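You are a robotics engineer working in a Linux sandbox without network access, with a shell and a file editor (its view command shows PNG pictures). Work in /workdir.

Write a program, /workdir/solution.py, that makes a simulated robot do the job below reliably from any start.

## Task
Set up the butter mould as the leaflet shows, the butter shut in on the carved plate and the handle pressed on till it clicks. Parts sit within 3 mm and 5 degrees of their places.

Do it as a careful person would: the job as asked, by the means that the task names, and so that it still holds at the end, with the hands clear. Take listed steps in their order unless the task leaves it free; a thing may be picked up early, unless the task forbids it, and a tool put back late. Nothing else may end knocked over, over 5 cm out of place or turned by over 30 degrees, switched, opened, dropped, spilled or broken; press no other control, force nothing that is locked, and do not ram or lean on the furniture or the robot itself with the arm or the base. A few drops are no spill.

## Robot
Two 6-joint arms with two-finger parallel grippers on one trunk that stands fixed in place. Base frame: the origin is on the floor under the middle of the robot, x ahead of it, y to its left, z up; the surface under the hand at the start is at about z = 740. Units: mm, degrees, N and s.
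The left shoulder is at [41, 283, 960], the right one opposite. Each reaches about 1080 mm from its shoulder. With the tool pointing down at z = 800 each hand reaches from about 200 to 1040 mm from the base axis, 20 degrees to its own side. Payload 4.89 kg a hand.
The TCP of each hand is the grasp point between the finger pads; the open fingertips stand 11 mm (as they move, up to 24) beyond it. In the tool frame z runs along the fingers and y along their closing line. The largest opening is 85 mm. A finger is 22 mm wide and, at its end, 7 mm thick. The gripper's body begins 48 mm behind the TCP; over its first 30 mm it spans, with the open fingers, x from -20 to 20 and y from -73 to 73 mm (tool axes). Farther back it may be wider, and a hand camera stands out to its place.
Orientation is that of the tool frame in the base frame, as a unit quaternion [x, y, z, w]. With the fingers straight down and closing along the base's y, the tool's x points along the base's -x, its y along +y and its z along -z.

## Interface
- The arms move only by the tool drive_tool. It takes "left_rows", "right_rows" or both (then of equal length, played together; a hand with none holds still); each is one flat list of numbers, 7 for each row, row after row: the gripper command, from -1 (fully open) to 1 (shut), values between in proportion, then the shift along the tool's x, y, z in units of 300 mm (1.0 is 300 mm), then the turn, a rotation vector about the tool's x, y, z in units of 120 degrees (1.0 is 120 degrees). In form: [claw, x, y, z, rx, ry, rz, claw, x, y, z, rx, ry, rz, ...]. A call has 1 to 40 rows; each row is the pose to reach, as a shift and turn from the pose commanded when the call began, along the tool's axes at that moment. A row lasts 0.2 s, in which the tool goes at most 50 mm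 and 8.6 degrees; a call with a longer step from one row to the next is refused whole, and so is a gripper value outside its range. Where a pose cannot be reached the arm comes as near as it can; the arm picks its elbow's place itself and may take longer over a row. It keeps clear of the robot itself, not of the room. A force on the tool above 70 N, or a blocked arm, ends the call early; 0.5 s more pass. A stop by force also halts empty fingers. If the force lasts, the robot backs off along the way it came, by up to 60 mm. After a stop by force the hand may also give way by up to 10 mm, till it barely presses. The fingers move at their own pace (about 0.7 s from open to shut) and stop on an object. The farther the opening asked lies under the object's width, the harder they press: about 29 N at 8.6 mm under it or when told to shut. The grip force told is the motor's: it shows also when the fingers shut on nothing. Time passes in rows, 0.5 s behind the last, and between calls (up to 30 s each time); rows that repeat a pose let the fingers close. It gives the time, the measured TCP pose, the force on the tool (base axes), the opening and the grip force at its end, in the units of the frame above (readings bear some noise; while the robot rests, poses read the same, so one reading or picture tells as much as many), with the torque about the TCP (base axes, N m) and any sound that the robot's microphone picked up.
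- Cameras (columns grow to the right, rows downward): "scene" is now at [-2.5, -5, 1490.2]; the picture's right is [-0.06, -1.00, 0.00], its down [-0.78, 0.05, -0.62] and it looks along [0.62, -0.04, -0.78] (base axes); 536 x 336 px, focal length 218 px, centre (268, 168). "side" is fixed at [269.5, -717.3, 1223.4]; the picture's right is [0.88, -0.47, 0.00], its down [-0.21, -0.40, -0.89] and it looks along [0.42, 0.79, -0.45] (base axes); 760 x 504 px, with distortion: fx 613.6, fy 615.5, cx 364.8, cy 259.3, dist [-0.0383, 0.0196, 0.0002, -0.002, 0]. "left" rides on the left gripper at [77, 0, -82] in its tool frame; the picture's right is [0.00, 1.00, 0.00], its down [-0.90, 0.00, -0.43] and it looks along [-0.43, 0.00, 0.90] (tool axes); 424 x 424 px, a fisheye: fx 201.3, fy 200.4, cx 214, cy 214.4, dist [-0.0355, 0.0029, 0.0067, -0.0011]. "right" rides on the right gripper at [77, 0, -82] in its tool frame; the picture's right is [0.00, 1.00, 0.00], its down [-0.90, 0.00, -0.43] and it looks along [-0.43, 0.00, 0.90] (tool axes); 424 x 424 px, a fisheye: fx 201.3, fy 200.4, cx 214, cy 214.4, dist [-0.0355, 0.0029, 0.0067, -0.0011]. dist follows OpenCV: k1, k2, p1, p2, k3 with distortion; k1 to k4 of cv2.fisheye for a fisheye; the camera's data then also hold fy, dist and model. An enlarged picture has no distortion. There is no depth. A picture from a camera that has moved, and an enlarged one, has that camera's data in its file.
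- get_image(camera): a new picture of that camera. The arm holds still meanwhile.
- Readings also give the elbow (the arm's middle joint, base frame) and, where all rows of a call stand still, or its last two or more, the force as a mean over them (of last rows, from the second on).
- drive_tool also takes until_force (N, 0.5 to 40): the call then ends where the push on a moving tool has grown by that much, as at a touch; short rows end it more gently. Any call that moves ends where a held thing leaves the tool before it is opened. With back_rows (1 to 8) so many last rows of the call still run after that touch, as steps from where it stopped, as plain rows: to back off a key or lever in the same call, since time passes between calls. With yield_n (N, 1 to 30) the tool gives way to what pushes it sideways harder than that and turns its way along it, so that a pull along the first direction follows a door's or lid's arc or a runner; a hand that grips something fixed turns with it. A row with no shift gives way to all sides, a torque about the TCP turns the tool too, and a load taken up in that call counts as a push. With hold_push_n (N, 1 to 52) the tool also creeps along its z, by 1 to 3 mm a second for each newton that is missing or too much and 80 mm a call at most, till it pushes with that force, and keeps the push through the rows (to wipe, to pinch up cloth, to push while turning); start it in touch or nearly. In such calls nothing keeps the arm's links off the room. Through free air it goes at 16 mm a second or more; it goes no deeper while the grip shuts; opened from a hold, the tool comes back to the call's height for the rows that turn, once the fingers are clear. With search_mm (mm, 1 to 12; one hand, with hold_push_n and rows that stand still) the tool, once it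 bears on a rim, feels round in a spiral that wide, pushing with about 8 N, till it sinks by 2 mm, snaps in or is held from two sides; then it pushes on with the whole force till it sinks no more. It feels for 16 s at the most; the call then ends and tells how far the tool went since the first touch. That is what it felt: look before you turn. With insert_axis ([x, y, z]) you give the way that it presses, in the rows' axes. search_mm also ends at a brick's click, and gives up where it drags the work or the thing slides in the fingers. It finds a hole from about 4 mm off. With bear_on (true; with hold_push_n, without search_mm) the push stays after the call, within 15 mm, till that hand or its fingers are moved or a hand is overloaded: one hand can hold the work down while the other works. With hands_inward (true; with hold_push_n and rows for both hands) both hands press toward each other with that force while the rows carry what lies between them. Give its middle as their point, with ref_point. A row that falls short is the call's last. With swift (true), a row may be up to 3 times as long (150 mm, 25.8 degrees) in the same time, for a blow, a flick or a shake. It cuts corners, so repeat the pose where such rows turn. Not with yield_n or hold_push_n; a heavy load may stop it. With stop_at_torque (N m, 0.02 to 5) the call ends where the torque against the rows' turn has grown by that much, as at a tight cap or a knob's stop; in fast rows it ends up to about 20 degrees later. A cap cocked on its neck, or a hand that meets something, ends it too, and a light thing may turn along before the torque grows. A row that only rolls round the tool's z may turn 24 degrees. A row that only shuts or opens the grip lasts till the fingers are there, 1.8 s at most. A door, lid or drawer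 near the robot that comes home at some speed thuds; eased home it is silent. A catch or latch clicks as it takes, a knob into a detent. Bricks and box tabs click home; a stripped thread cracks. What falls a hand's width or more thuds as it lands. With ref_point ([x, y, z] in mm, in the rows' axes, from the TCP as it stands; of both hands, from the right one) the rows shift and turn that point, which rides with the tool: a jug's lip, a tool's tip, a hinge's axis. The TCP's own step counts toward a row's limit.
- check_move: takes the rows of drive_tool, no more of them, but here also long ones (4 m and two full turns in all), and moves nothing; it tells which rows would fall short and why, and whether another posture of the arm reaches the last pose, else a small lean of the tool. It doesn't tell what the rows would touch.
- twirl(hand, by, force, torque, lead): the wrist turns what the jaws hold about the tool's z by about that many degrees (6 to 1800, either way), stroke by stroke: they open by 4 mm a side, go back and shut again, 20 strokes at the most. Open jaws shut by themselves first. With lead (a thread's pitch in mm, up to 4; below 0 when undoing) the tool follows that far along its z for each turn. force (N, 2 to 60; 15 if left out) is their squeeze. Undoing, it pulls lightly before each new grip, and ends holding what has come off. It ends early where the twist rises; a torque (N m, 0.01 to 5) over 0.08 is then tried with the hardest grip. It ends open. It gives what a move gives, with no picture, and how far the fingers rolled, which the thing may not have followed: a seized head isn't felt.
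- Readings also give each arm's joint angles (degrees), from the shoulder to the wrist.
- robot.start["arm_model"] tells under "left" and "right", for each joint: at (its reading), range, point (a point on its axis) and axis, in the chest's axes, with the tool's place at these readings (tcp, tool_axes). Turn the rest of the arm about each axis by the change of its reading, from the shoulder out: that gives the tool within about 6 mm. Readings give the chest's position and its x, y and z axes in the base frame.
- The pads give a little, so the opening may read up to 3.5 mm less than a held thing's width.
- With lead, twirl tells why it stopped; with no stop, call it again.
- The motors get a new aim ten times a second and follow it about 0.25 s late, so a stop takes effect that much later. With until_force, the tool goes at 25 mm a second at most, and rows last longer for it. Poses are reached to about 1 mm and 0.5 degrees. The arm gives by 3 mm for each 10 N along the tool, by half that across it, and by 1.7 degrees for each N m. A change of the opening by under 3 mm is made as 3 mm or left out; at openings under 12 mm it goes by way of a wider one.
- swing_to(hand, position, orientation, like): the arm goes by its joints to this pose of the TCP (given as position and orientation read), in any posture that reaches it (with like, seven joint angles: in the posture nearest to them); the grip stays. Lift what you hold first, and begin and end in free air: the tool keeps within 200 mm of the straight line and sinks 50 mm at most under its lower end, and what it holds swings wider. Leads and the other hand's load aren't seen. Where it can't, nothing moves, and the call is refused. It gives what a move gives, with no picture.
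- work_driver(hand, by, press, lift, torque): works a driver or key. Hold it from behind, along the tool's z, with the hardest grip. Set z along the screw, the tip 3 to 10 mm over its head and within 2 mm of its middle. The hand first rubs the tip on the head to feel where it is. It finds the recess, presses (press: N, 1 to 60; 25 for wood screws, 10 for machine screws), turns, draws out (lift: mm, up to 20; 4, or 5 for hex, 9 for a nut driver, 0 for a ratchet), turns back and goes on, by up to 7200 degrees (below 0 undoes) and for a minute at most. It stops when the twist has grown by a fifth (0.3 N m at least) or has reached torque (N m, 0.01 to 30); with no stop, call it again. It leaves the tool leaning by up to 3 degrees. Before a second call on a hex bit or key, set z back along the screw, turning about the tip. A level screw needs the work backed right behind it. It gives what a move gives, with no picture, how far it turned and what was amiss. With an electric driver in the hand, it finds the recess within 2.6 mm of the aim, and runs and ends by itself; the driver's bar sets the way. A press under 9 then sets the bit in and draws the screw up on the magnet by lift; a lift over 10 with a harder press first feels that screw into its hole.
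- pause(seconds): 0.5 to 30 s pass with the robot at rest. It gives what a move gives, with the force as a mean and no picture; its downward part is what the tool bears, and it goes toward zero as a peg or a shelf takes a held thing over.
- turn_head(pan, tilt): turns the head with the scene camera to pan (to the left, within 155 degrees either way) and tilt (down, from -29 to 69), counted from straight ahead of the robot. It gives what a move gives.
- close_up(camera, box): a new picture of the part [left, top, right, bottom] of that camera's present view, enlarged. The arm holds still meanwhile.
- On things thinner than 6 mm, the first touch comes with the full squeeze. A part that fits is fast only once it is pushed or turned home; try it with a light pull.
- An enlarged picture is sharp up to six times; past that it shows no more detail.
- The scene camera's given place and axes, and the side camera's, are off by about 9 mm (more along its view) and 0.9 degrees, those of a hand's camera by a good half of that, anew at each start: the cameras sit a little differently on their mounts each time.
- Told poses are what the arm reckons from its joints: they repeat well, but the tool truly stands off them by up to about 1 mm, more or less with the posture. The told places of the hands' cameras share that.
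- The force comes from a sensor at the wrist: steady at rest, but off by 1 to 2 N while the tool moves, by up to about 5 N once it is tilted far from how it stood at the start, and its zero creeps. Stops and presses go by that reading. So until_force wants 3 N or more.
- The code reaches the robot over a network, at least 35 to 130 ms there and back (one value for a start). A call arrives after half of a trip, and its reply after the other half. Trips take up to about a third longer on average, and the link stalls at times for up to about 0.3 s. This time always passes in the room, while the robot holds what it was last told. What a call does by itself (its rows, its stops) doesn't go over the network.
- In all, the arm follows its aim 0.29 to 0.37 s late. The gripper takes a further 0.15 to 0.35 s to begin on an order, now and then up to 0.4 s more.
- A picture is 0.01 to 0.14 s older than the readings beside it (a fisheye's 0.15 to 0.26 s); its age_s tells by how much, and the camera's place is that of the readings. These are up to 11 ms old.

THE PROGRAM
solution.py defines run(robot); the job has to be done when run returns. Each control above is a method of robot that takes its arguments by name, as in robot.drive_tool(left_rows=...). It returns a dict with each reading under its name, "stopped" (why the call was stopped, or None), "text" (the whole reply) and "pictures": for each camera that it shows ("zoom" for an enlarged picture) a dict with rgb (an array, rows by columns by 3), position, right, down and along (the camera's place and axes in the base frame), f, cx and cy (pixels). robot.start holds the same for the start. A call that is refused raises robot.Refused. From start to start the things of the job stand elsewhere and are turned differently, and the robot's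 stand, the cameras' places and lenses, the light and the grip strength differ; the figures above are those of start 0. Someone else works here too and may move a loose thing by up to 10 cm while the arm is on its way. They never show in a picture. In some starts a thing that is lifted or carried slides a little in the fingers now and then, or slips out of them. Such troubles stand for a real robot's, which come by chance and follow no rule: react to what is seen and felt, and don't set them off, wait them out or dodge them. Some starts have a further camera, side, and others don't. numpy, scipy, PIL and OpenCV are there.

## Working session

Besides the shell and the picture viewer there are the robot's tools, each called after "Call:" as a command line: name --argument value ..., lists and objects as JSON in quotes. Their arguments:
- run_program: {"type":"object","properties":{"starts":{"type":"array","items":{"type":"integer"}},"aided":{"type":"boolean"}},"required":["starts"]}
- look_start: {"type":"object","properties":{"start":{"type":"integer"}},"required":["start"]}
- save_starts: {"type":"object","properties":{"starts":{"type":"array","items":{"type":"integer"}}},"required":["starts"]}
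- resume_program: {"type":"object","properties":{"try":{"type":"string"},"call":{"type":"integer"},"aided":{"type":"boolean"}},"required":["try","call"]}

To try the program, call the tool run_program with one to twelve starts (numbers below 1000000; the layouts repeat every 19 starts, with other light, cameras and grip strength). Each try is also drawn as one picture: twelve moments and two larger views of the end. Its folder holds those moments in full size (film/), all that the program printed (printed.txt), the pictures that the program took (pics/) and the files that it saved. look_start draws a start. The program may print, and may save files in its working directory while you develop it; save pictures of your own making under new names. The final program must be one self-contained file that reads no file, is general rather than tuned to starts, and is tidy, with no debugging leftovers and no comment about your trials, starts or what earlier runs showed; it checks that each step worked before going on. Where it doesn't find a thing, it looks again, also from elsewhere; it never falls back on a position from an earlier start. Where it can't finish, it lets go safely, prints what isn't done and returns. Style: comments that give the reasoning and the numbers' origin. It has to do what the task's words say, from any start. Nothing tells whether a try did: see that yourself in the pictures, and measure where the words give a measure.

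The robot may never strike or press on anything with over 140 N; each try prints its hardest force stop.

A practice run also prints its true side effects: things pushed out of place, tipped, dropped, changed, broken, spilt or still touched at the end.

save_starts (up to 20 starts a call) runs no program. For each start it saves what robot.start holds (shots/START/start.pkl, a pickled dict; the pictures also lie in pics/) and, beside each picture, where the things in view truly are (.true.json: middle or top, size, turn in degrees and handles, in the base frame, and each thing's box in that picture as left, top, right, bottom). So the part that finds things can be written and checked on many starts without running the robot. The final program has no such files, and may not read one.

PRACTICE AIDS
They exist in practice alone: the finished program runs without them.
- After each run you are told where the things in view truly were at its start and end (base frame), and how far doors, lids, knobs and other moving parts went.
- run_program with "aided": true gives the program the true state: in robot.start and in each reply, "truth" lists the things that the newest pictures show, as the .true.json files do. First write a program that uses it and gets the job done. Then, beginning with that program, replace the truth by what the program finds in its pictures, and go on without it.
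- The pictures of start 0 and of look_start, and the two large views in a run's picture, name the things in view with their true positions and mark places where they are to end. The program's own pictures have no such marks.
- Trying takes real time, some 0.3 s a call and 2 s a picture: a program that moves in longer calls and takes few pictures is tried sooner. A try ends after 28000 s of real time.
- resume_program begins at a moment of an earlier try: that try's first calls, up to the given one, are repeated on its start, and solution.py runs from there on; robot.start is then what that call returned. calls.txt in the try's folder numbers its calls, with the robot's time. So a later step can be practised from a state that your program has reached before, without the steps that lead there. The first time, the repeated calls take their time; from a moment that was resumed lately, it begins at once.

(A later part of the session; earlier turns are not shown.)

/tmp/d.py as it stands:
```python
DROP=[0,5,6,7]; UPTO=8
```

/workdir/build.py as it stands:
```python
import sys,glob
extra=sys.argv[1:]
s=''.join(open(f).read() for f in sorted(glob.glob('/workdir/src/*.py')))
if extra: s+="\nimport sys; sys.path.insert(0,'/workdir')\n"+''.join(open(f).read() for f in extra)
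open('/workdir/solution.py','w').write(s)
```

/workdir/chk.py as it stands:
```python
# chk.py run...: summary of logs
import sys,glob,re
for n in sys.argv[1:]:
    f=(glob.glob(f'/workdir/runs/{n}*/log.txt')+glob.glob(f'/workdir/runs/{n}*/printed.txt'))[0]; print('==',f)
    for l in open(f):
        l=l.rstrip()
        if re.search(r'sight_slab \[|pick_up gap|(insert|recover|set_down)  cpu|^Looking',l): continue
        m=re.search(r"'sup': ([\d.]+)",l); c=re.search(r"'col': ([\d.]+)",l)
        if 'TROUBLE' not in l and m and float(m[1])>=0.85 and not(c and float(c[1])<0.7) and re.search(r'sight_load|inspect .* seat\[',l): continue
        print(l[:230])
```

```bash
cd /workdir; python3 chk.py 037_start80 037_start82 037_start85 037_start87 | grep -v -E "calibrate|take_stock|long side|short end|w=10 " | cut -c1-190
```

```text
== /workdir/runs/037_start80/log.txt
 39   104 inspect carved plate True [753.7 -49.8 762.0 0.1 -0.1 11.4] {'sup': 1.0, 'col': 0.97, 'rgb': '0.29 0.37 -0.44 -0.33 -0.62 -0.40'} cpu 0
 40   104 plan left seat=True up=[0. 0. 1.] roll=0 w=46 open=70 lean=0 yaw=11 held=[0.0 0.0 23.6 180.0 0.0 180.0] cpu 3
 46   117 sight_load held [-0.2 0.1 24.0 179.6 0.4 -180.0] [753.7 -49.9 791.3 -0.1 0.2 11.2] {'col': 0.42, 'sup': 1.0, 'rgb': '0.20 0.36 -0.39 -0.15 -0.84 -0.47'} F -0.6 sq 23.5 cpu 0
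 48   121    FORCED DROP carved plate 2 [747.7 -5.1 809.5 -0.0 0.2 35.0]
 48   121 insert TROUBLE the carved plate slipped out of the fingers {'col': 0.42, 'sup': 1.0, 'rgb': '0.20 0.36 -0.39 -0.15 -0.84 -0.47'}
 56   137 search carved plate[751.3 -49.9 762.0 1.1 -0.2 8.5] cpu 7
 63   158 inspect carved plate True [751.8 -50.1 761.5 -0.4 -0.1 8.5] {'sup': 0.99, 'col': 0.91, 'rgb': '0.28 0.38 -0.49 -0.30 -0.66 -0.45'} cpu 1
 64   158 plan left seat=True up=[0. 0. 1.] roll=0 w=46 open=70 lean=0 yaw=9 held=[0.0 0.0 23.6 180.0 0.0 180.0] cpu 2
 70   170 sight_load held [0.0 0.3 24.0 -179.6 0.0 -179.9] [751.4 -49.2 790.9 -0.1 0.2 8.6] {'col': 0.36, 'sup': 1.0, 'rgb': '0.18 0.34 -0.38 -0.12 -0.75 -0.42'} F -0.6 sq 23.3 cpu 0
 97   214 sight_load held [0.2 0.1 36.2 180.0 0.1 -179.9] [754.8 300.3 815.7 0.1 -0.2 89.7] {'col': 0.82, 'sup': 0.8, 'rgb': '0.18 0.33 -0.45 -0.33 -1.73 -0.21'} F -0.6 sq 25.9 cpu 1
124   258 sight_load held [-0.4 0.1 36.0 179.9 0.1 -179.8] [694.6 300.3 816.6 -0.0 -0.1 89.7] {'col': 0.82, 'sup': 0.83, 'rgb': '0.18 0.33 -0.45 -0.33 -1.75 -0.11'} F -0.8 sq 25.5 cpu 1
153   311 sight_load held [-0.3 0.0 32.9 -179.8 0.3 0.3] seat[0.2 0.3 74.4 0.1 -0.3 179.8] {'col': 0.4, 'sup': 0.95, 'rgb': '0.12 0.40 -0.51 -0.09 -0.79 -0.45'} F -0.4 sq 26.1 cpu 0
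156   314 sight_load held [-0.3 0.1 32.9 -179.9 0.3 0.2] seat[-0.1 0.2 61.7 0.0 -0.0 -179.9] {'col': 0.51, 'sup': 0.95, 'rgb': '0.12 0.40 -0.51 -0.10 -0.81 -0.45'} F -0.3 sq 26.1 cpu 1
160   321 sight_load held [-0.1 0.1 32.5 -179.9 0.4 0.3] seat[0.0 -0.0 -0.2 -0.0 -0.3 -179.9] {'col': 0.53, 'sup': 1.0, 'rgb': '0.15 0.41 -0.53 -0.12 -0.99 -0.61'} F 3.7 sq 25.2 cpu 1
180   355 sight_load held [-1.0 0.1 34.6 180.0 -0.5 -179.8] seat[-1.1 0.5 74.4 -0.4 1.1 -0.2] {'col': 0.44, 'sup': 0.94, 'rgb': '0.12 0.43 -0.56 -0.09 -1.05 -0.54'} F -0.2 sq 25.2 cpu 0
183   357 sight_load held [-1.0 0.1 35.4 180.0 0.2 -179.8] seat[-0.3 0.2 61.6 -0.2 -0.6 -0.2] {'col': 0.49, 'sup': 0.99, 'rgb': '0.11 0.42 -0.50 -0.08 -0.98 -0.47'} F -0.5 sq 25.3 cpu 0
187   365 sight_load held [-0.9 0.0 34.6 179.9 -0.6 -179.7] seat[0.7 -0.1 -0.3 0.1 0.5 0.3] {'col': 0.43, 'sup': 0.99, 'rgb': '0.13 0.44 -0.56 -0.10 -1.13 -0.60'} F 2.9 sq 25.6 cpu 0
198   382 astray ['seat[0.2 -0.2 -0.5 -1.2 0.4 0.1]', 'seat[0.1 -0.1 -0.6 -0.4 -0.0 -0.0]', 'seat[-0.2 0.2 -0.6 0.4 -0.0 -0.0]', 'seat[0.1 -0.0 -1.1 0.0 -0.3 -180.0]', 'seat[0.4 0.1 -0.8 0.1
205   397 inspect butter True [608.0 -106.9 764.1 23.1 0.4 -74.2] {'sup': 1.0, 'col': 0.69, 'rgb': '-0.05 0.05 -0.45 -0.30 0.03 0.13'} cpu 0
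206   397 plan right seat=True up=[0. 0. 1.] roll=0 w=45 open=69 lean=23 yaw=-74 held=[-0.0 0.0 23.7 180.0 0.0 180.0] cpu 3
   [214] stopped in row 5 (right hand): the held thing left the tool
215   418    FORCED DROP butter 13 [608.3 -107.5 875.8 22.7 0.0 -74.4]
215   418 insert TROUBLE the butter slipped out of the fingers {'col': 0.9, 'sup': 1.0, 'rgb': '0.01 0.12 -0.48 -0.37 -0.58 0.07'}
223   430 search butter[613.7 -108.1 764.3 -154.7 -0.4 -80.3] cpu 8
230   453 inspect butter True [613.8 -108.0 764.6 -154.8 0.3 -79.9] {'sup': 1.0, 'col': 0.85, 'rgb': '-0.02 0.06 -0.46 -0.31 0.01 0.11'} cpu 1
231   453 plan right seat=True up=[-0. -0. -1.] roll=0 w=45 open=69 lean=25 yaw=-80 held=[-0.0 -0.0 23.7 0.0 0.0 -180.0] cpu 2
264   515 square_up left cpu 0
268   523 inspect presser True [857.1 22.3 770.8 -0.1 -0.0 89.6] {'sup': 0.99, 'col': 0.95, 'rgb': '0.15 0.20 -0.35 -0.27 -0.33 -0.07'} cpu 0
269   523 plan left seat=True up=[0. 0. 1.] roll=0 w=46 open=70 lean=0 yaw=90 held=[-9.0 0.0 11.6 180.0 0.0 180.0] cpu 3
277   541    FORCED DROP presser 0 [856.3 21.4 875.6 0.1 0.1 89.6]
277   541 insert TROUBLE the presser slipped out of the fingers {'col': 0.92, 'sup': 1.0, 'rgb': '0.17 0.28 -0.46 -0.32 -1.37 -0.29'}
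287   563 search presser[850.2 22.3 770.9 -0.9 -0.3 -90.3] cpu 10
295   592 inspect presser True [850.1 22.6 771.3 -0.5 0.1 -90.1] {'sup': 0.97, 'col': 0.97, 'rgb': '0.15 0.21 -0.39 -0.28 -0.41 -0.13'} cpu 1
296   592 plan right seat=True up=[0. 0. 1.] roll=0 w=46 open=70 lean=1 yaw=90 held=[-9.0 -0.0 11.6 180.0 0.0 0.0] cpu 3
323   639 inspect handle True [949.0 205.2 761.5 0.0 1.3 150.5] {'sup': 0.96, 'col': 0.92, 'rgb': '0.31 0.44 -0.50 -0.28 -0.87 -0.51'} cpu 1
324   639 plan left seat=True up=[0. 0. 1.] roll=0 w=38 open=62 lean=7 yaw=1 held=[-0.0 0.0 16.5 180.0 -6.0 180.0] cpu 3
   [331] heard: thud
332   657    FORCED DROP handle 6 [770.3 116.7 904.0 0.4 -0.5 0.3]
332   657 insert TROUBLE the handle slipped out of the fingers {'col': 0.77, 'sup': 0.95, 'rgb': '0.21 0.46 -0.56 -0.16 -1.20 -0.60'}
340   671 search handle[861.0 159.5 773.1 -0.2 0.6 -154.9] cpu 15
346   700 inspect handle True [860.7 160.4 773.6 0.1 0.4 93.4] {'sup': 0.95, 'col': 0.91, 'rgb': '0.36 0.47 -0.54 -0.34 -1.01 -0.60'} cpu 1
347   700 plan left seat=True up=[0. 0. 1.] roll=0 w=38 open=62 lean=6 yaw=3 held=[0.0 0.0 16.5 180.0 6.0 0.0] cpu 1
355   717 sight_load held [0.4 0.0 15.6 -179.8 4.5 0.0] seat[0.7 -0.2 37.8 0.2 -0.9 -179.8] {'col': 0.67, 'sup': 0.92, 'rgb': '0.15 0.43 -0.50 -0.11 -1.00 -0.51'} F -0.6 sq 25.6 cpu 1
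358   720 sight_load held [0.9 0.0 15.0 -179.9 3.8 -0.0] seat[-0.7 -0.0 22.8 -0.1 0.8 179.8] {'col': 0.67, 'sup': 0.92, 'rgb': '0.15 0.43 -0.51 -0.12 -1.09 -0.59'} F -0.4 sq 25.9 cpu 1
362   725 sight_load held [0.8 -0.0 15.1 -180.0 4.0 -0.0] seat[-0.4 -0.4 2.4 -0.0 -0.0 179.9] {'col': 0.61, 'sup': 0.95, 'rgb': '0.16 0.42 -0.50 -0.11 -1.00 -0.51'} F 1.5 sq 25.7 cpu 1
   [373] heard: snap
374   746 press True cpu 0
380   758 square_up left cpu 0
384   765 astray ['seat[0.2 -0.2 -0.5 -1.2 0.4 0.1]', 'seat[0.3 -0.0 -0.6 -0.4 -0.1 0.0]', 'seat[-0.1 0.5 -0.6 0.2 -0.2 0.1]', 'seat[0.2 0.1 -1.1 -0.1 -0.2 180.0]', 'seat[-0.2 0.0 -0.9 -0.2 
== /workdir/runs/037_start82/log.txt
 40   105 inspect carved plate True [607.3 -226.1 761.1 -0.9 -0.1 127.6] {'sup': 0.97, 'col': 0.99, 'rgb': '0.32 0.38 -0.44 -0.33 -0.78 -0.55'} cpu 0
 41   105 plan right seat=True up=[0. 0. 1.] roll=0 w=46 open=70 lean=1 yaw=-52 held=[-0.0 0.0 23.6 180.0 0.0 0.0] cpu 3
 49   124    FORCED DROP carved plate 0 [618.6 -186.1 810.3 -0.2 -0.1 121.9]
 49   124 insert TROUBLE the carved plate slipped out of the fingers {'col': 0.89, 'sup': 1.0, 'rgb': '0.36 0.54 -0.54 -0.39 -1.27 -0.82'}
 57   136 search carved plate[608.0 -225.9 761.0 -2.1 0.1 124.9] cpu 6
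 63   156 inspect carved plate True [608.2 -225.8 761.1 -0.4 -0.0 125.0] {'sup': 1.0, 'col': 0.98, 'rgb': '0.32 0.40 -0.48 -0.34 -0.77 -0.55'} cpu 1
 64   156 plan right seat=True up=[0. 0. 1.] roll=0 w=46 open=70 lean=0 yaw=-55 held=[-0.0 0.0 23.6 180.0 0.0 0.0] cpu 2
154   314 sight_load held [-0.5 0.2 30.1 -179.6 -0.1 0.0] seat[0.5 0.1 78.2 -0.1 -0.2 179.9] {'col': 0.5, 'sup': 0.97, 'rgb': '0.13 0.39 -0.49 -0.12 -0.73 -0.41'} F -0.4 sq 37.8 cpu 0
157   317 sight_load held [-0.6 0.2 30.5 -179.6 -0.0 0.1] seat[0.4 -0.2 61.8 -0.1 -0.3 179.8] {'col': 0.47, 'sup': 0.94, 'rgb': '0.12 0.38 -0.49 -0.11 -0.71 -0.38'} F 0.2 sq 38.0 cpu 0
161   325 sight_load held [-0.6 0.4 30.9 -179.9 0.1 -0.0] seat[0.5 0.2 -0.6 -0.3 -0.2 179.9] {'col': 0.53, 'sup': 1.0, 'rgb': '0.15 0.38 -0.49 -0.14 -0.77 -0.48'} F 5.0 sq 37.7 cpu 0
181   358 sight_load held [-0.9 0.3 30.3 179.7 -0.0 -180.0] seat[0.1 0.5 78.1 0.3 0.3 -0.1] {'col': 0.46, 'sup': 0.97, 'rgb': '0.10 0.42 -0.56 -0.10 -1.02 -0.51'} F -0.3 sq 38.0 cpu 0
184   361 sight_load held [-0.9 0.3 31.3 179.8 0.7 -180.0] seat[-0.0 0.3 61.0 0.0 -0.7 -0.1] {'col': 0.47, 'sup': 0.97, 'rgb': '0.10 0.42 -0.55 -0.10 -1.00 -0.50'} F -0.2 sq 38.2 cpu 1
188   369 sight_load held [-0.8 0.3 30.2 179.9 -0.2 -180.0] seat[0.2 0.3 -0.2 0.1 0.7 -0.1] {'col': 0.54, 'sup': 0.98, 'rgb': '0.14 0.42 -0.54 -0.11 -1.08 -0.59'} F 2.9 sq 37.9 cpu 1
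199   386 astray ['seat[-0.2 0.4 -0.3 0.0 -0.8 0.2]', 'seat[0.2 0.3 -0.4 0.3 -0.1 0.4]', 'seat[0.5 0.3 -0.7 0.8 -0.1 0.3]', 'seat[0.3 0.4 -0.6 0.1 -0.2 179.9]', 'seat[-0.0 0.3 -0.6 0.1 0.1 0
206   402 inspect butter True [715.3 -134.9 769.5 -0.5 0.4 89.8] {'sup': 1.0, 'col': 0.98, 'rgb': '0.07 0.09 -0.51 -0.39 0.00 0.12'} cpu 1
207   402 plan right seat=True up=[0. 0. 1.] roll=0 w=45 open=69 lean=1 yaw=90 held=[-0.0 0.0 23.7 180.0 0.0 180.0] cpu 5
216   423    FORCED DROP butter 7 [691.5 3.7 873.0 -0.1 -0.5 90.1]
216   423 insert TROUBLE the butter slipped out of the fingers {'col': 0.84, 'sup': 1.0, 'rgb': '0.08 0.16 -0.57 -0.46 -0.82 -0.10'}
225   440 search butter[739.8 -75.4 789.0 -89.6 -20.6 87.4] cpu 8
231   463 inspect butter True [739.9 -75.1 789.3 -89.7 -21.1 87.7] {'sup': 1.0, 'col': 1.0, 'rgb': '0.06 0.09 -0.54 -0.41 0.03 0.13'} cpu 1
232   463 plan right seat=False up=[1. 0. 0.] roll=0 w=34 open=58 lean=9 yaw=-92 held=[9.0 0.0 26.9 90.0 30.0 0.0] cpu 1
243   489 sight_load held [8.6 0.3 30.0 90.3 28.3 0.5] [485.0 -180.3 807.0 -38.6 -89.7 128.7] {'col': 0.67, 'sup': 0.84, 'rgb': '0.08 0.18 -0.64 -0.36 -1.02 -0.02'} F -3.9 sq 4.2 cpu 1
252   510 inspect butter True [483.8 -179.9 784.9 -106.8 -89.9 -166.2] {'sup': 0.99, 'col': 0.69, 'rgb': '0.07 0.19 -0.61 -0.40 -0.47 0.07'} cpu 1
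253   510 plan right seat=True up=[-0. -0. -1.] roll=0 w=45 open=69 lean=60 yaw=87 held=[9.0 0.0 25.7 0.0 30.0 0.0] cpu 2
260   524 sight_load held [9.3 0.2 25.9 -0.2 30.4 -0.1] [483.0 -180.2 814.9 -10.7 -89.7 97.9] {'col': 0.63, 'sup': 0.98, 'rgb': '0.07 0.21 -0.61 -0.48 -0.75 -0.09'} F -5.0 sq 3.4 cpu 1
285   569 square_up right cpu 0
289   578 inspect presser True [833.1 -40.1 771.2 -0.5 -0.2 82.1] {'sup': 1.0, 'col': 0.96, 'rgb': '0.15 0.19 -0.36 -0.29 -0.30 -0.06'} cpu 0
290   578 plan right seat=True up=[0. 0. 1.] roll=0 w=46 open=70 lean=1 yaw=82 held=[0.0 0.0 13.6 180.0 0.0 180.0] cpu 7
   [297] heard: thud
298   600    FORCED DROP presser 3 [722.0 26.8 875.4 -0.2 -0.0 87.8]
298   600 insert TROUBLE the presser slipped out of the fingers {'col': 0.99, 'sup': 1.0, 'rgb': '0.16 0.23 -0.38 -0.31 -1.04 -0.11'}
307   618 search presser[842.2 -41.0 770.3 -0.5 -0.1 79.5] cpu 11
314   644 inspect presser True [842.1 -40.4 771.1 -0.5 -0.0 79.4] {'sup': 0.98, 'col': 0.99, 'rgb': '0.15 0.21 -0.38 -0.30 -0.41 -0.17'} cpu 1
315   644 plan right seat=True up=[0. 0. 1.] roll=0 w=46 open=70 lean=1 yaw=79 held=[0.0 0.0 13.6 180.0 0.0 180.0] cpu 4
341   690 inspect handle True [829.1 50.0 773.3 0.0 0.6 162.6] {'sup': 0.96, 'col': 0.99, 'rgb': '0.33 0.45 -0.51 -0.31 -1.06 -0.64'} cpu 0
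343   697 plan left seat=True up=[0. 0. 1.] roll=0 w=38 open=62 lean=5 yaw=-2 held=[0.0 0.0 16.5 180.0 -6.0 0.0] cpu 2
   [350] heard: thud
351   715    FORCED DROP handle 6 [685.0 50.9 903.2 -0.1 -0.0 -180.0]
351   715 insert TROUBLE the handle slipped out of the fingers {'col': 0.82, 'sup': 0.98, 'rgb': '0.30 0.38 -0.43 -0.19 -1.18 -0.60'}
359   729 search handle[768.7 49.7 772.9 1.1 -0.6 -68.3] cpu 14
366   759 inspect handle True [768.6 49.8 773.1 0.0 0.3 163.1] {'sup': 0.93, 'col': 0.89, 'rgb': '0.30 0.47 -0.60 -0.26 -1.66 -0.69'} cpu 1
367   759 plan left seat=True up=[0. 0. 1.] roll=0 w=38 open=62 lean=6 yaw=-2 held=[0.0 0.0 16.5 180.0 -6.0 0.0] cpu 1
375   776 sight_load held [0.6 0.5 16.2 179.8 -7.0 0.0] seat[-0.9 0.8 38.2 -0.1 0.2 -180.0] {'col': 0.68, 'sup': 0.92, 'rgb': '0.19 0.40 -0.43 -0.17 -0.96 -0.49'} F -0.5 sq 33.3 cpu 1
   [393] heard: snap
394   805 press True cpu 0
400   818 square_up left cpu 0
404   826 astray ['seat[-0.2 0.4 -0.3 0.0 -0.8 0.2]', 'seat[0.2 0.4 -0.3 0.1 -0.2 0.2]', 'seat[0.8 0.6 -1.1 0.5 -0.3 0.0]', 'seat[-0.1 0.5 -0.7 -0.1 -0.0 179.9]', 'seat[-0.3 0.5 -0.7 -0.2 -0
== /workdir/runs/037_start85/log.txt
 39   102 inspect carved plate True [511.2 -63.4 756.8 -9.8 -9.2 44.6] {'sup': 1.0, 'col': 0.99, 'rgb': '0.31 0.41 -0.46 -0.40 -0.71 -0.41'} cpu 0
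 40   102 plan left seat=True up=[0. 0. 1.] roll=0 w=46 open=70 lean=13 yaw=44 held=[0.0 0.0 23.6 180.0 0.0 180.0] cpu 4
 48   120    FORCED DROP carved plate 5 [604.4 21.8 810.4 -3.5 -0.7 78.5]
 48   120 insert TROUBLE the carved plate slipped out of the fingers {'col': 0.8, 'sup': 1.0, 'rgb': '0.28 0.43 -0.47 -0.26 -1.17 -0.55'}
 57   138 search carved plate[515.5 -25.2 751.0 -9.6 0.1 81.3] cpu 7
 63   158 inspect carved plate True [515.7 -25.4 751.6 -10.8 0.0 81.2] {'sup': 0.97, 'col': 0.99, 'rgb': '0.32 0.41 -0.47 -0.40 -0.76 -0.48'} cpu 0
 64   158 plan left seat=True up=[0. 0. 1.] roll=0 w=46 open=70 lean=11 yaw=81 held=[0.0 0.0 23.6 180.0 0.0 180.0] cpu 1
 97   214 sight_load held [-0.1 -0.1 36.0 179.6 0.3 -179.9] [655.3 249.7 816.9 -0.5 0.1 89.9] {'col': 0.79, 'sup': 0.84, 'rgb': '0.18 0.34 -0.40 -0.34 -1.86 -0.30'} F -0.6 sq 24.8 cpu 1
124   260 sight_load held [0.2 0.3 36.6 -179.9 0.1 180.0] [594.7 249.7 815.7 0.1 -0.0 89.7] {'col': 0.81, 'sup': 0.84, 'rgb': '0.18 0.32 -0.42 -0.34 -1.56 -0.34'} F -0.1 sq 25.0 cpu 0
153   312 sight_load held [-0.3 0.0 30.2 180.0 0.0 -179.8] seat[0.7 0.0 78.0 0.3 0.1 0.0] {'col': 0.5, 'sup': 0.88, 'rgb': '0.13 0.40 -0.49 -0.10 -0.83 -0.43'} F 0.1 sq 24.9 cpu 0
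156   315 sight_load held [-0.4 0.1 30.2 -179.9 -0.0 -179.9] seat[-0.1 0.1 62.4 0.4 0.2 0.0] {'col': 0.51, 'sup': 0.89, 'rgb': '0.14 0.40 -0.51 -0.10 -0.96 -0.60'} F 0.6 sq 24.8 cpu 0
160   323 sight_load held [-0.3 0.2 30.1 -179.8 0.0 -179.9] seat[0.2 -0.4 -0.4 -0.0 0.1 0.1] {'col': 0.52, 'sup': 0.97, 'rgb': '0.16 0.40 -0.52 -0.12 -1.01 -0.62'} F 4.7 sq 24.5 cpu 1
180   358 sight_load held [-0.5 0.1 30.6 179.9 0.3 -179.9] seat[0.2 0.1 77.4 0.2 -0.1 0.0] {'col': 0.47, 'sup': 0.88, 'rgb': '0.11 0.42 -0.52 -0.07 -1.07 -0.56'} F 0.3 sq 24.5 cpu 1
183   361 sight_load held [-0.6 0.1 30.0 -180.0 -0.3 -179.9] seat[0.7 -0.1 62.3 0.4 0.5 0.1] {'col': 0.37, 'sup': 0.89, 'rgb': '0.12 0.42 -0.52 -0.08 -1.08 -0.57'} F 0.4 sq 25.1 cpu 0
187   369 sight_load held [-0.6 0.1 29.9 -180.0 -0.4 -179.9] seat[-0.1 -0.2 -0.2 -0.2 0.1 0.0] {'col': 0.53, 'sup': 1.0, 'rgb': '0.15 0.42 -0.52 -0.10 -1.13 -0.63'} F 5.2 sq 24.8 cpu 0
198   388 astray ['seat[0.2 -0.5 -0.6 -0.2 -0.4 0.3]', 'seat[-0.1 0.3 -0.4 0.2 -0.1 -0.1]', 'seat[-0.2 -0.2 -0.6 0.2 -0.0 0.0]', 'seat[0.3 -0.5 -0.8 -0.0 -0.1 -0.1]', 'seat[0.2 -0.4 -0.7 0.1
205   404 inspect butter True [568.5 -169.2 770.3 0.1 0.0 -172.5] {'sup': 1.0, 'col': 0.93, 'rgb': '0.06 0.09 -0.50 -0.37 -0.04 0.05'} cpu 1
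206   404 plan right seat=True up=[0. 0. 1.] roll=0 w=45 open=69 lean=0 yaw=7 held=[0.0 0.0 23.7 180.0 0.0 0.0] cpu 2
213   418 sight_load held [0.4 0.0 24.3 -179.8 -0.4 -0.1] [568.6 -168.8 799.4 -0.1 0.5 -172.5] {'col': 0.68, 'sup': 1.0, 'rgb': '0.05 0.09 -0.45 -0.26 -0.15 0.03'} F -1.6 sq 2.9 cpu 0
   [214] heard: thud
215   423    FORCED DROP butter 6 [592.1 -89.3 874.3 0.6 0.2 -142.6]
215   423 insert TROUBLE the butter slipped out of the fingers {'col': 0.68, 'sup': 1.0, 'rgb': '0.05 0.09 -0.45 -0.26 -0.15 0.03'}
223   439 search butter[571.4 -161.2 770.3 -0.3 -0.1 11.2] cpu 9
230   463 inspect butter True [571.4 -161.2 770.4 -0.7 0.0 11.1] {'sup': 1.0, 'col': 0.96, 'rgb': '0.06 0.08 -0.49 -0.37 0.04 0.13'} cpu 1
231   463 plan right seat=True up=[0. 0. 1.] roll=0 w=45 open=69 lean=1 yaw=11 held=[-0.0 0.0 23.7 180.0 0.0 180.0] cpu 1
263   521 square_up right cpu 0
267   531 inspect presser True [764.6 -218.0 771.6 -0.1 -0.1 68.0] {'sup': 0.86, 'col': 0.98, 'rgb': '0.15 0.19 -0.35 -0.27 -0.43 -0.12'} cpu 1
268   531 plan right seat=True up=[0. 0. 1.] roll=0 w=46 open=70 lean=0 yaw=-112 held=[-9.0 -0.0 13.6 180.0 0.0 0.0] cpu 2
276   555    FORCED DROP presser 10 [635.8 50.0 876.1 0.2 -0.0 89.8]
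276   555 insert TROUBLE the presser slipped out of the fingers {'col': 0.98, 'sup': 1.0, 'rgb': '0.16 0.24 -0.40 -0.31 -0.77 -0.14'}
284   568 search presser[635.1 44.0 848.1 -1.0 -8.5 -90.8] cpu 18
292   601 plan right seat=True up=[0. 0. 1.] roll=0 w=46 open=70 lean=9 yaw=89 held=[-0.0 -0.0 13.6 180.0 0.0 0.0] cpu 2
318   647 inspect handle True [611.3 -89.1 774.2 -0.0 0.2 -159.5] {'sup': 0.98, 'col': 0.86, 'rgb': '0.28 0.38 -0.44 -0.23 -0.72 -0.48'} cpu 0
319   647 plan right seat=True up=[0. 0. 1.] roll=0 w=38 open=62 lean=6 yaw=-25 held=[-0.0 0.0 16.5 180.0 6.0 180.0] cpu 3
327   667    FORCED DROP handle 8 [634.5 50.1 904.0 0.1 0.1 0.1]
327   667 insert TROUBLE the handle slipped out of the fingers {'col': 0.73, 'sup': 1.0, 'rgb': '0.27 0.39 -0.42 -0.20 -0.92 -0.50'}
335   682 search handle[631.5 28.8 865.9 1.3 0.4 -124.8] cpu 15
343   712 plan right seat=True up=[0. 0. 1.] roll=0 w=38 open=62 lean=6 yaw=9 held=[-0.0 -0.0 18.5 180.0 6.0 0.0] cpu 1
351   729 sight_load held [0.5 0.1 18.2 179.9 4.4 -0.0] seat[-0.7 -0.1 37.4 -0.3 0.0 -180.0] {'col': 0.64, 'sup': 0.95, 'rgb': '0.17 0.38 -0.49 -0.12 -0.76 -0.51'} F -0.2 sq 24.6 cpu 1
354   732 sight_load held [0.4 0.1 18.3 179.9 4.5 -0.0] seat[-0.1 -0.4 22.2 0.1 -0.0 179.7] {'col': 0.64, 'sup': 0.96, 'rgb': '0.17 0.38 -0.49 -0.12 -0.74 -0.48'} F 0.1 sq 24.4 cpu 1
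358   738 sight_load held [0.8 0.0 17.3 180.0 5.5 -0.0] seat[-0.2 -0.1 2.4 0.1 -1.0 179.8] {'col': 0.59, 'sup': 0.94, 'rgb': '0.17 0.39 -0.49 -0.12 -0.83 -0.57'} F 1.6 sq 24.7 cpu 1
   [369] heard: snap
370   758 press True cpu 0
376   771 square_up right cpu 0
380   780 astray ['seat[0.2 -0.5 -0.6 -0.2 -0.4 0.3]', 'seat[-0.6 0.2 -0.4 0.1 0.0 -0.2]', 'seat[-0.5 -0.2 -0.9 -0.2 0.0 -0.1]', 'seat[0.0 -1.0 -0.7 0.1 0.1 -0.2]', 'seat[0.2 -0.4 -0.7 0.1 0
== /workdir/runs/037_start87/log.txt
 40   104 inspect carved plate True [593.9 -232.1 761.5 -0.7 0.4 162.4] {'sup': 1.0, 'col': 0.99, 'rgb': '0.32 0.38 -0.43 -0.31 -0.72 -0.52'} cpu 0
 41   104 plan right seat=True up=[0. 0. 1.] roll=0 w=46 open=70 lean=1 yaw=-18 held=[-0.0 0.0 23.6 180.0 0.0 0.0] cpu 2
 49   121    FORCED DROP carved plate 4 [614.5 -90.9 809.8 -0.1 -0.1 126.1]
 49   121 insert TROUBLE the carved plate slipped out of the fingers {'col': 0.72, 'sup': 1.0, 'rgb': '0.26 0.41 -0.46 -0.19 -0.96 -0.57'}
 57   134 search carved plate[600.3 -182.8 761.4 1.8 0.6 150.1] cpu 7
 63   154 inspect carved plate True [600.4 -182.9 761.4 -0.7 0.1 149.8] {'sup': 1.0, 'col': 0.98, 'rgb': '0.31 0.40 -0.47 -0.32 -0.72 -0.50'} cpu 1
 64   154 plan right seat=True up=[0. 0. 1.] roll=0 w=46 open=70 lean=1 yaw=-30 held=[-0.0 0.0 23.6 180.0 0.0 0.0] cpu 2
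154   305 sight_load held [-0.1 0.1 30.7 -180.0 0.1 -179.8] seat[-1.5 -0.1 79.4 0.2 1.2 -0.1] {'col': 0.38, 'sup': 1.0, 'rgb': '0.13 0.41 -0.49 -0.08 -0.83 -0.43'} F -0.7 sq 35.4 cpu 1
157   308 sight_load held [-0.1 0.0 30.5 180.0 0.1 -179.7] seat[-0.2 0.1 62.6 0.0 0.3 -0.2] {'col': 0.5, 'sup': 1.0, 'rgb': '0.14 0.41 -0.49 -0.08 -0.90 -0.51'} F -0.3 sq 34.7 cpu 1
161   315 sight_load held [-0.1 0.2 30.5 -179.9 0.1 -179.9] seat[0.2 -0.4 -0.3 0.1 0.1 -0.0] {'col': 0.51, 'sup': 1.0, 'rgb': '0.17 0.41 -0.49 -0.11 -0.88 -0.53'} F 5.0 sq 34.6 cpu 0
181   348 sight_load held [-0.5 0.0 30.3 -180.0 -0.0 -179.8] seat[-0.4 -0.5 80.1 0.3 1.8 0.1] {'col': 0.48, 'sup': 0.97, 'rgb': '0.11 0.44 -0.53 -0.05 -1.15 -0.69'} F -0.8 sq 34.9 cpu 0
184   351 sight_load held [-0.5 0.1 30.2 -179.9 0.0 -179.8] seat[-0.5 0.1 61.8 -0.2 0.0 0.1] {'col': 0.41, 'sup': 0.97, 'rgb': '0.11 0.42 -0.49 -0.05 -1.07 -0.65'} F -0.3 sq 34.7 cpu 0
188   358 sight_load held [-0.5 0.0 29.9 -180.0 -0.2 -179.7] seat[0.4 -0.3 -0.0 -0.3 0.4 0.1] {'col': 0.49, 'sup': 0.95, 'rgb': '0.14 0.43 -0.51 -0.07 -1.15 -0.73'} F 5.0 sq 34.9 cpu 1
199   376 astray ['seat[0.1 -0.8 -1.2 -0.1 0.1 -0.0]', 'seat[-0.0 -0.1 -0.3 0.2 0.2 -0.1]', 'seat[-0.3 0.1 -0.4 0.4 0.1 -0.1]', 'seat[0.1 -0.2 -0.4 -0.2 -0.0 -0.1]', 'seat[0.3 -0.2 -0.4 0.0 
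206   391 inspect butter True [729.9 -100.1 769.4 -0.2 -0.0 170.2] {'sup': 0.99, 'col': 0.96, 'rgb': '0.06 0.09 -0.50 -0.36 -0.04 0.08'} cpu 1
207   391 plan right seat=True up=[0. 0. 1.] roll=0 w=45 open=69 lean=0 yaw=-10 held=[0.0 0.0 23.7 180.0 0.0 0.0] cpu 3
216   412    FORCED DROP butter 6 [686.2 -31.7 872.9 0.0 0.0 133.9]
216   412 insert TROUBLE the butter slipped out of the fingers {'col': 0.78, 'sup': 1.0, 'rgb': '0.05 0.12 -0.50 -0.27 -0.27 -0.05'}
224   424 search butter[689.9 -91.2 774.6 -90.2 0.2 -4.2] cpu 9
231   448 inspect butter True [690.0 -91.0 774.7 -89.9 0.1 -4.2] {'sup': 1.0, 'col': 0.94, 'rgb': '0.06 0.13 -0.53 -0.36 -0.55 0.13'} cpu 1
232   448 plan right seat=False up=[-1. -0.  0.] roll=0 w=34 open=44 lean=30 yaw=-4 held=[9.0 0.0 26.9 90.0 -30.0 180.0] cpu 1
239   461 sight_load held [7.7 -0.2 28.8 90.3 -29.5 180.0] [692.4 -90.9 803.3 -90.1 -0.7 -4.1] {'col': 0.58, 'sup': 0.85, 'rgb': '0.02 0.07 -0.45 -0.11 -0.00 0.13'} F -0.4 sq 3.6 cpu 1
242   468 sight_load held [7.8 -0.2 29.1 90.3 -29.1 179.9] [615.0 -150.4 818.7 -47.8 89.5 42.0] {'col': 0.65, 'sup': 0.98, 'rgb': '0.07 0.15 -0.57 -0.32 -1.07 0.10'} F -2.1 sq 4.1 cpu 1
251   487 inspect butter True [615.8 -149.9 796.7 71.4 89.8 161.5] {'sup': 1.0, 'col': 0.78, 'rgb': '0.07 0.17 -0.60 -0.39 -0.70 0.08'} cpu 1
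252   487 plan right seat=True up=[-0. -0. -1.] roll=0 w=45 open=69 lean=60 yaw=90 held=[-9.0 0.0 25.7 0.0 -30.0 0.0] cpu 1
259   499 sight_load held [-9.6 -0.1 27.2 0.2 -27.7 -0.1] [615.3 -149.6 826.2 -170.0 87.7 -79.9] {'col': 0.45, 'sup': 1.0, 'rgb': '0.11 0.15 -0.56 -0.47 -1.04 -0.77'} F -1.8 sq 3.6 cpu 1
284   542 square_up right cpu 0
288   552 inspect presser True [758.1 -214.1 770.2 0.4 -0.4 28.1] {'sup': 0.97, 'col': 0.99, 'rgb': '0.15 0.20 -0.36 -0.27 -0.58 -0.20'} cpu 1
289   552 plan right seat=True up=[0. 0. 1.] roll=0 w=46 open=70 lean=6 yaw=28 held=[27.0 0.0 17.6 180.0 6.0 180.0] cpu 3
297   574    FORCED DROP presser 10 [636.1 50.2 875.7 -0.1 -0.2 89.8]
297   574 insert TROUBLE the presser slipped out of the fingers {'col': 0.93, 'sup': 0.98, 'rgb': '0.15 0.26 -0.41 -0.25 -0.77 -0.48'}
306   591 search presser[746.4 -34.7 770.9 -1.5 0.5 -137.1] cpu 20
313   624 inspect presser True [746.2 -33.9 770.6 0.0 0.0 -137.3] {'sup': 0.97, 'col': 0.99, 'rgb': '0.16 0.21 -0.37 -0.27 -0.39 -0.15'} cpu 1
314   624 plan right seat=True up=[0. 0. 1.] roll=0 w=46 open=70 lean=0 yaw=43 held=[9.0 0.0 13.6 180.0 0.0 0.0] cpu 2
329   648 sight_load held [9.7 -0.2 13.1 179.8 0.3 0.1] seat[-0.5 -0.1 3.2 0.0 -0.1 179.8] {'col': 0.99, 'sup': 0.83, 'rgb': '0.16 0.26 -0.39 -0.30 -1.12 -0.16'} F -0.8 sq 31.6 cpu 1
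340   668 inspect handle True [826.2 -47.1 772.9 -0.0 2.6 -161.3] {'sup': 0.98, 'col': 0.91, 'rgb': '0.31 0.41 -0.48 -0.25 -0.81 -0.53'} cpu 0
341   668 plan right seat=True up=[0. 0. 1.] roll=0 w=38 open=62 lean=4 yaw=4 held=[-0.0 0.0 16.5 180.0 6.0 180.0] cpu 2
349   687    FORCED DROP handle 8 [635.3 49.2 903.8 -0.2 -0.1 -0.1]
349   687 insert TROUBLE the handle slipped out of the fingers {'col': 0.89, 'sup': 0.91, 'rgb': '0.31 0.40 -0.50 -0.23 -1.12 -0.59'}
357   701 search handle cpu 21
382   771 search handle[814.5 81.3 772.3 0.3 -0.2 -25.1] cpu 19
388   800 inspect handle True [815.2 81.5 773.0 0.0 2.0 158.2] {'sup': 0.97, 'col': 0.91, 'rgb': '0.32 0.43 -0.48 -0.23 -0.99 -0.68'} cpu 1
389   800 plan left seat=True up=[0. 0. 1.] roll=0 w=38 open=62 lean=4 yaw=-7 held=[0.0 0.0 16.5 180.0 -6.0 0.0] cpu 1
397   817 sight_load held [0.7 0.2 16.7 179.7 -4.7 0.0] seat[0.2 -0.2 38.2 0.0 -0.3 179.9] {'col': 0.64, 'sup': 0.96, 'rgb': '0.20 0.38 -0.36 -0.13 -1.05 -0.62'} F -0.2 sq 33.9 cpu 1
400   820 sight_load held [0.7 0.2 16.7 179.6 -4.8 0.0] seat[0.5 -0.8 22.7 -0.1 0.3 179.8] {'col': 0.66, 'sup': 0.96, 'rgb': '0.20 0.39 -0.47 -0.12 -0.98 -0.66'} F -0.5 sq 34.4 cpu 1
404   825 sight_load held [0.8 0.2 16.6 179.6 -4.7 -0.0] seat[0.2 -0.2 1.1 -0.1 -0.1 -179.8] {'col': 0.67, 'sup': 0.93, 'rgb': '0.21 0.38 -0.46 -0.13 -1.00 -0.61'} F -0.1 sq 34.0 cpu 1
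   [415] heard: snap
416   845 press True cpu 0
422   857 square_up left cpu 0
426   866 astray ['seat[0.1 -0.8 -1.2 -0.1 0.1 -0.0]', 'seat[-0.3 0.0 -0.3 0.2 0.2 -0.1]', 'seat[-0.5 0.4 -0.7 0.3 0.0 -0.1]', 'seat[0.1 -0.8 -0.4 -0.0 0.1 0.1]', 'seat[0.2 -0.1 -0.8 -0.1 0.
```

```bash
cd /workdir; grep -H -E "no longer where|not where it was|follow_slab" runs/0[23]*/log.txt runs/0[23]*/printed.txt | grep -v "Looking again" | cut -c1-160; grep -H -E "inspect .* False" runs/03*/log.txt | cut -c1-120
```

```text
runs/029_start23/log.txt:244   452 pick_up TROUBLE the butter is no longer where it was {'sup': 0.17, 'col': 0.36, 'rgb': '0.13 0.21 -0.38 -0.22 -1.18 -0.18'}
runs/029_start24/log.txt:184   349 pick_up TROUBLE the butter is no longer where it was {'sup': 0.18, 'col': 0.08, 'rgb': '0.18 0.24 -0.52 -0.25 -1.17 -0.52'}
runs/031_start45/log.txt:245   444 pick_up TROUBLE the handle is no longer where it was {'sup': 0.01, 'col': 0.0, 'rgb': '0.12 0.15 -0.13 -0.10 -1.12 -0.96'}
runs/033_start23/log.txt: 42   108 pick_up TROUBLE the carved plate is no longer where it was {'sup': 0.04, 'col': 0.27, 'rgb': '0.11 0.34 -0.38 -0.05 -1.02 -0.
runs/035_start72/log.txt:242   554 pick_up TROUBLE the long side is no longer where it was {'sup': 0.29, 'col': 0.8, 'rgb': '0.18 0.46 -0.58 -0.35 -0.76 -0.26'}
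runs/035_start72/log.txt:289   678 pick_up TROUBLE the long side is no longer where it was {'sup': 0.29, 'col': 0.79, 'rgb': '0.18 0.45 -0.58 -0.34 -0.75 -0.26'
runs/035_start72/log.txt:298   703 pick_up TROUBLE the long side is no longer where it was {'sup': 0.38, 'col': 0.97, 'rgb': '0.16 0.20 -0.36 -0.31 -0.55 -0.15'
runs/023_start0/printed.txt:214   505 pick_up TROUBLE the short end is no longer where it was {'col': 0.8, 'sup': 0.14}
runs/023_start0/printed.txt:223   532 pick_up TROUBLE the short end is no longer where it was {'col': 0.76, 'sup': 0.18}
runs/023_start0/printed.txt:232   557 pick_up TROUBLE the short end is no longer where it was {'col': 0.73, 'sup': 0.35}
runs/023_start0/printed.txt:278   677 pick_up TROUBLE the short end is no longer where it was {'col': 0.77, 'sup': 0.37}
runs/023_start0/printed.txt:298   730 pick_up TROUBLE the short end is no longer where it was {'col': 0.8, 'sup': 0.39}
runs/024_start0/printed.txt:185   377 pick_up TROUBLE the butter is no longer where it was {'sup': 0.36, 'col': 1.0, 'rgb': '0.06 0.08 -0.47 -0.37 -0.12 0.07'}
runs/024_start0/printed.txt:257   513 pick_up TROUBLE the handle is no longer where it was {'sup': 1.0, 'col': 0.29, 'rgb': '0.26 0.34 -0.33 -0.19 -0.83 -0.57'}
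runs/025_start1/printed.txt:185   352 pick_up TROUBLE the butter is no longer where it was {'sup': 0.1, 'col': 0.19, 'rgb': '0.07 0.20 -0.35 -0.05 -1.21 -0.52'}
runs/025_start6/printed.txt: 87   192 pick_up TROUBLE the long side is no longer where it was {'sup': 0.32, 'col': 1.0, 'rgb': '0.15 0.18 -0.33 -0.31 -0.38 -0.2
runs/025_start6/printed.txt:126   299 pick_up TROUBLE the long side is no longer where it was {'sup': 0.35, 'col': 0.55, 'rgb': '0.02 0.36 -0.55 -0.04 -1.57 -0.
runs/025_start6/printed.txt:135   323 pick_up TROUBLE the long side is no longer where it was {'sup': 0.35, 'col': 1.0, 'rgb': '0.18 0.26 -0.38 -0.31 -0.76 -0.2
runs/025_start6/printed.txt:    raise Trouble(f"the {kind.name} is no longer where it was")
runs/025_start6/printed.txt:<run_path>.Trouble: the long side is no longer where it was
runs/031_start45/log.txt:251   454 inspect handle False None {'sup': 0.02, 'col': 0.0} cpu 2
runs/032_start51/log.txt: 90   199 inspect long side False None {'sup': 0.46, 'col': 0.99, 'rgb': '0.18 0.21 -0.38 -0.33
runs/032_start51/log.txt:122   297 inspect long side False None {'sup': 0.41, 'col': 0.02, 'rgb': '0.00 0.02 -0.01 0.01 
runs/032_start51/log.txt:128   323 inspect long side False None {'sup': 0.25, 'col': 0.22, 'rgb': '-0.01 0.20 -0.38 0.02
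runs/032_start68/log.txt: 73   159 inspect carved plate False None {'sup': 0.17, 'col': 0.29, 'rgb': '0.13 0.33 -0.36 -0
runs/033_start23/log.txt: 48   118 inspect carved plate False None {'sup': 0.19, 'col': 0.0, 'rgb': '0.13 0.18 -0.12 -0.
runs/035_start70/log.txt:282   611 inspect short end False None {'sup': 0.0, 'col': 0.12, 'rgb': '0.15 0.19 -0.35 -0.29 
runs/037_start83/log.txt:270   579 inspect presser False None {'sup': 0.0, 'col': 0.7, 'rgb': '0.19 0.27 -0.38 -0.23 -1.
```

```bash
cd /workdir; echo "DROP=[6,7]; UPTO=8" > /tmp/d.py; python3 build.py devrun.py /tmp/d.py exp9.py; df -h /workdir | tail -1; du -sh runs
```

```text
/dev/vda        252G  8.6G   73G  11% /
6.9G	runs
```

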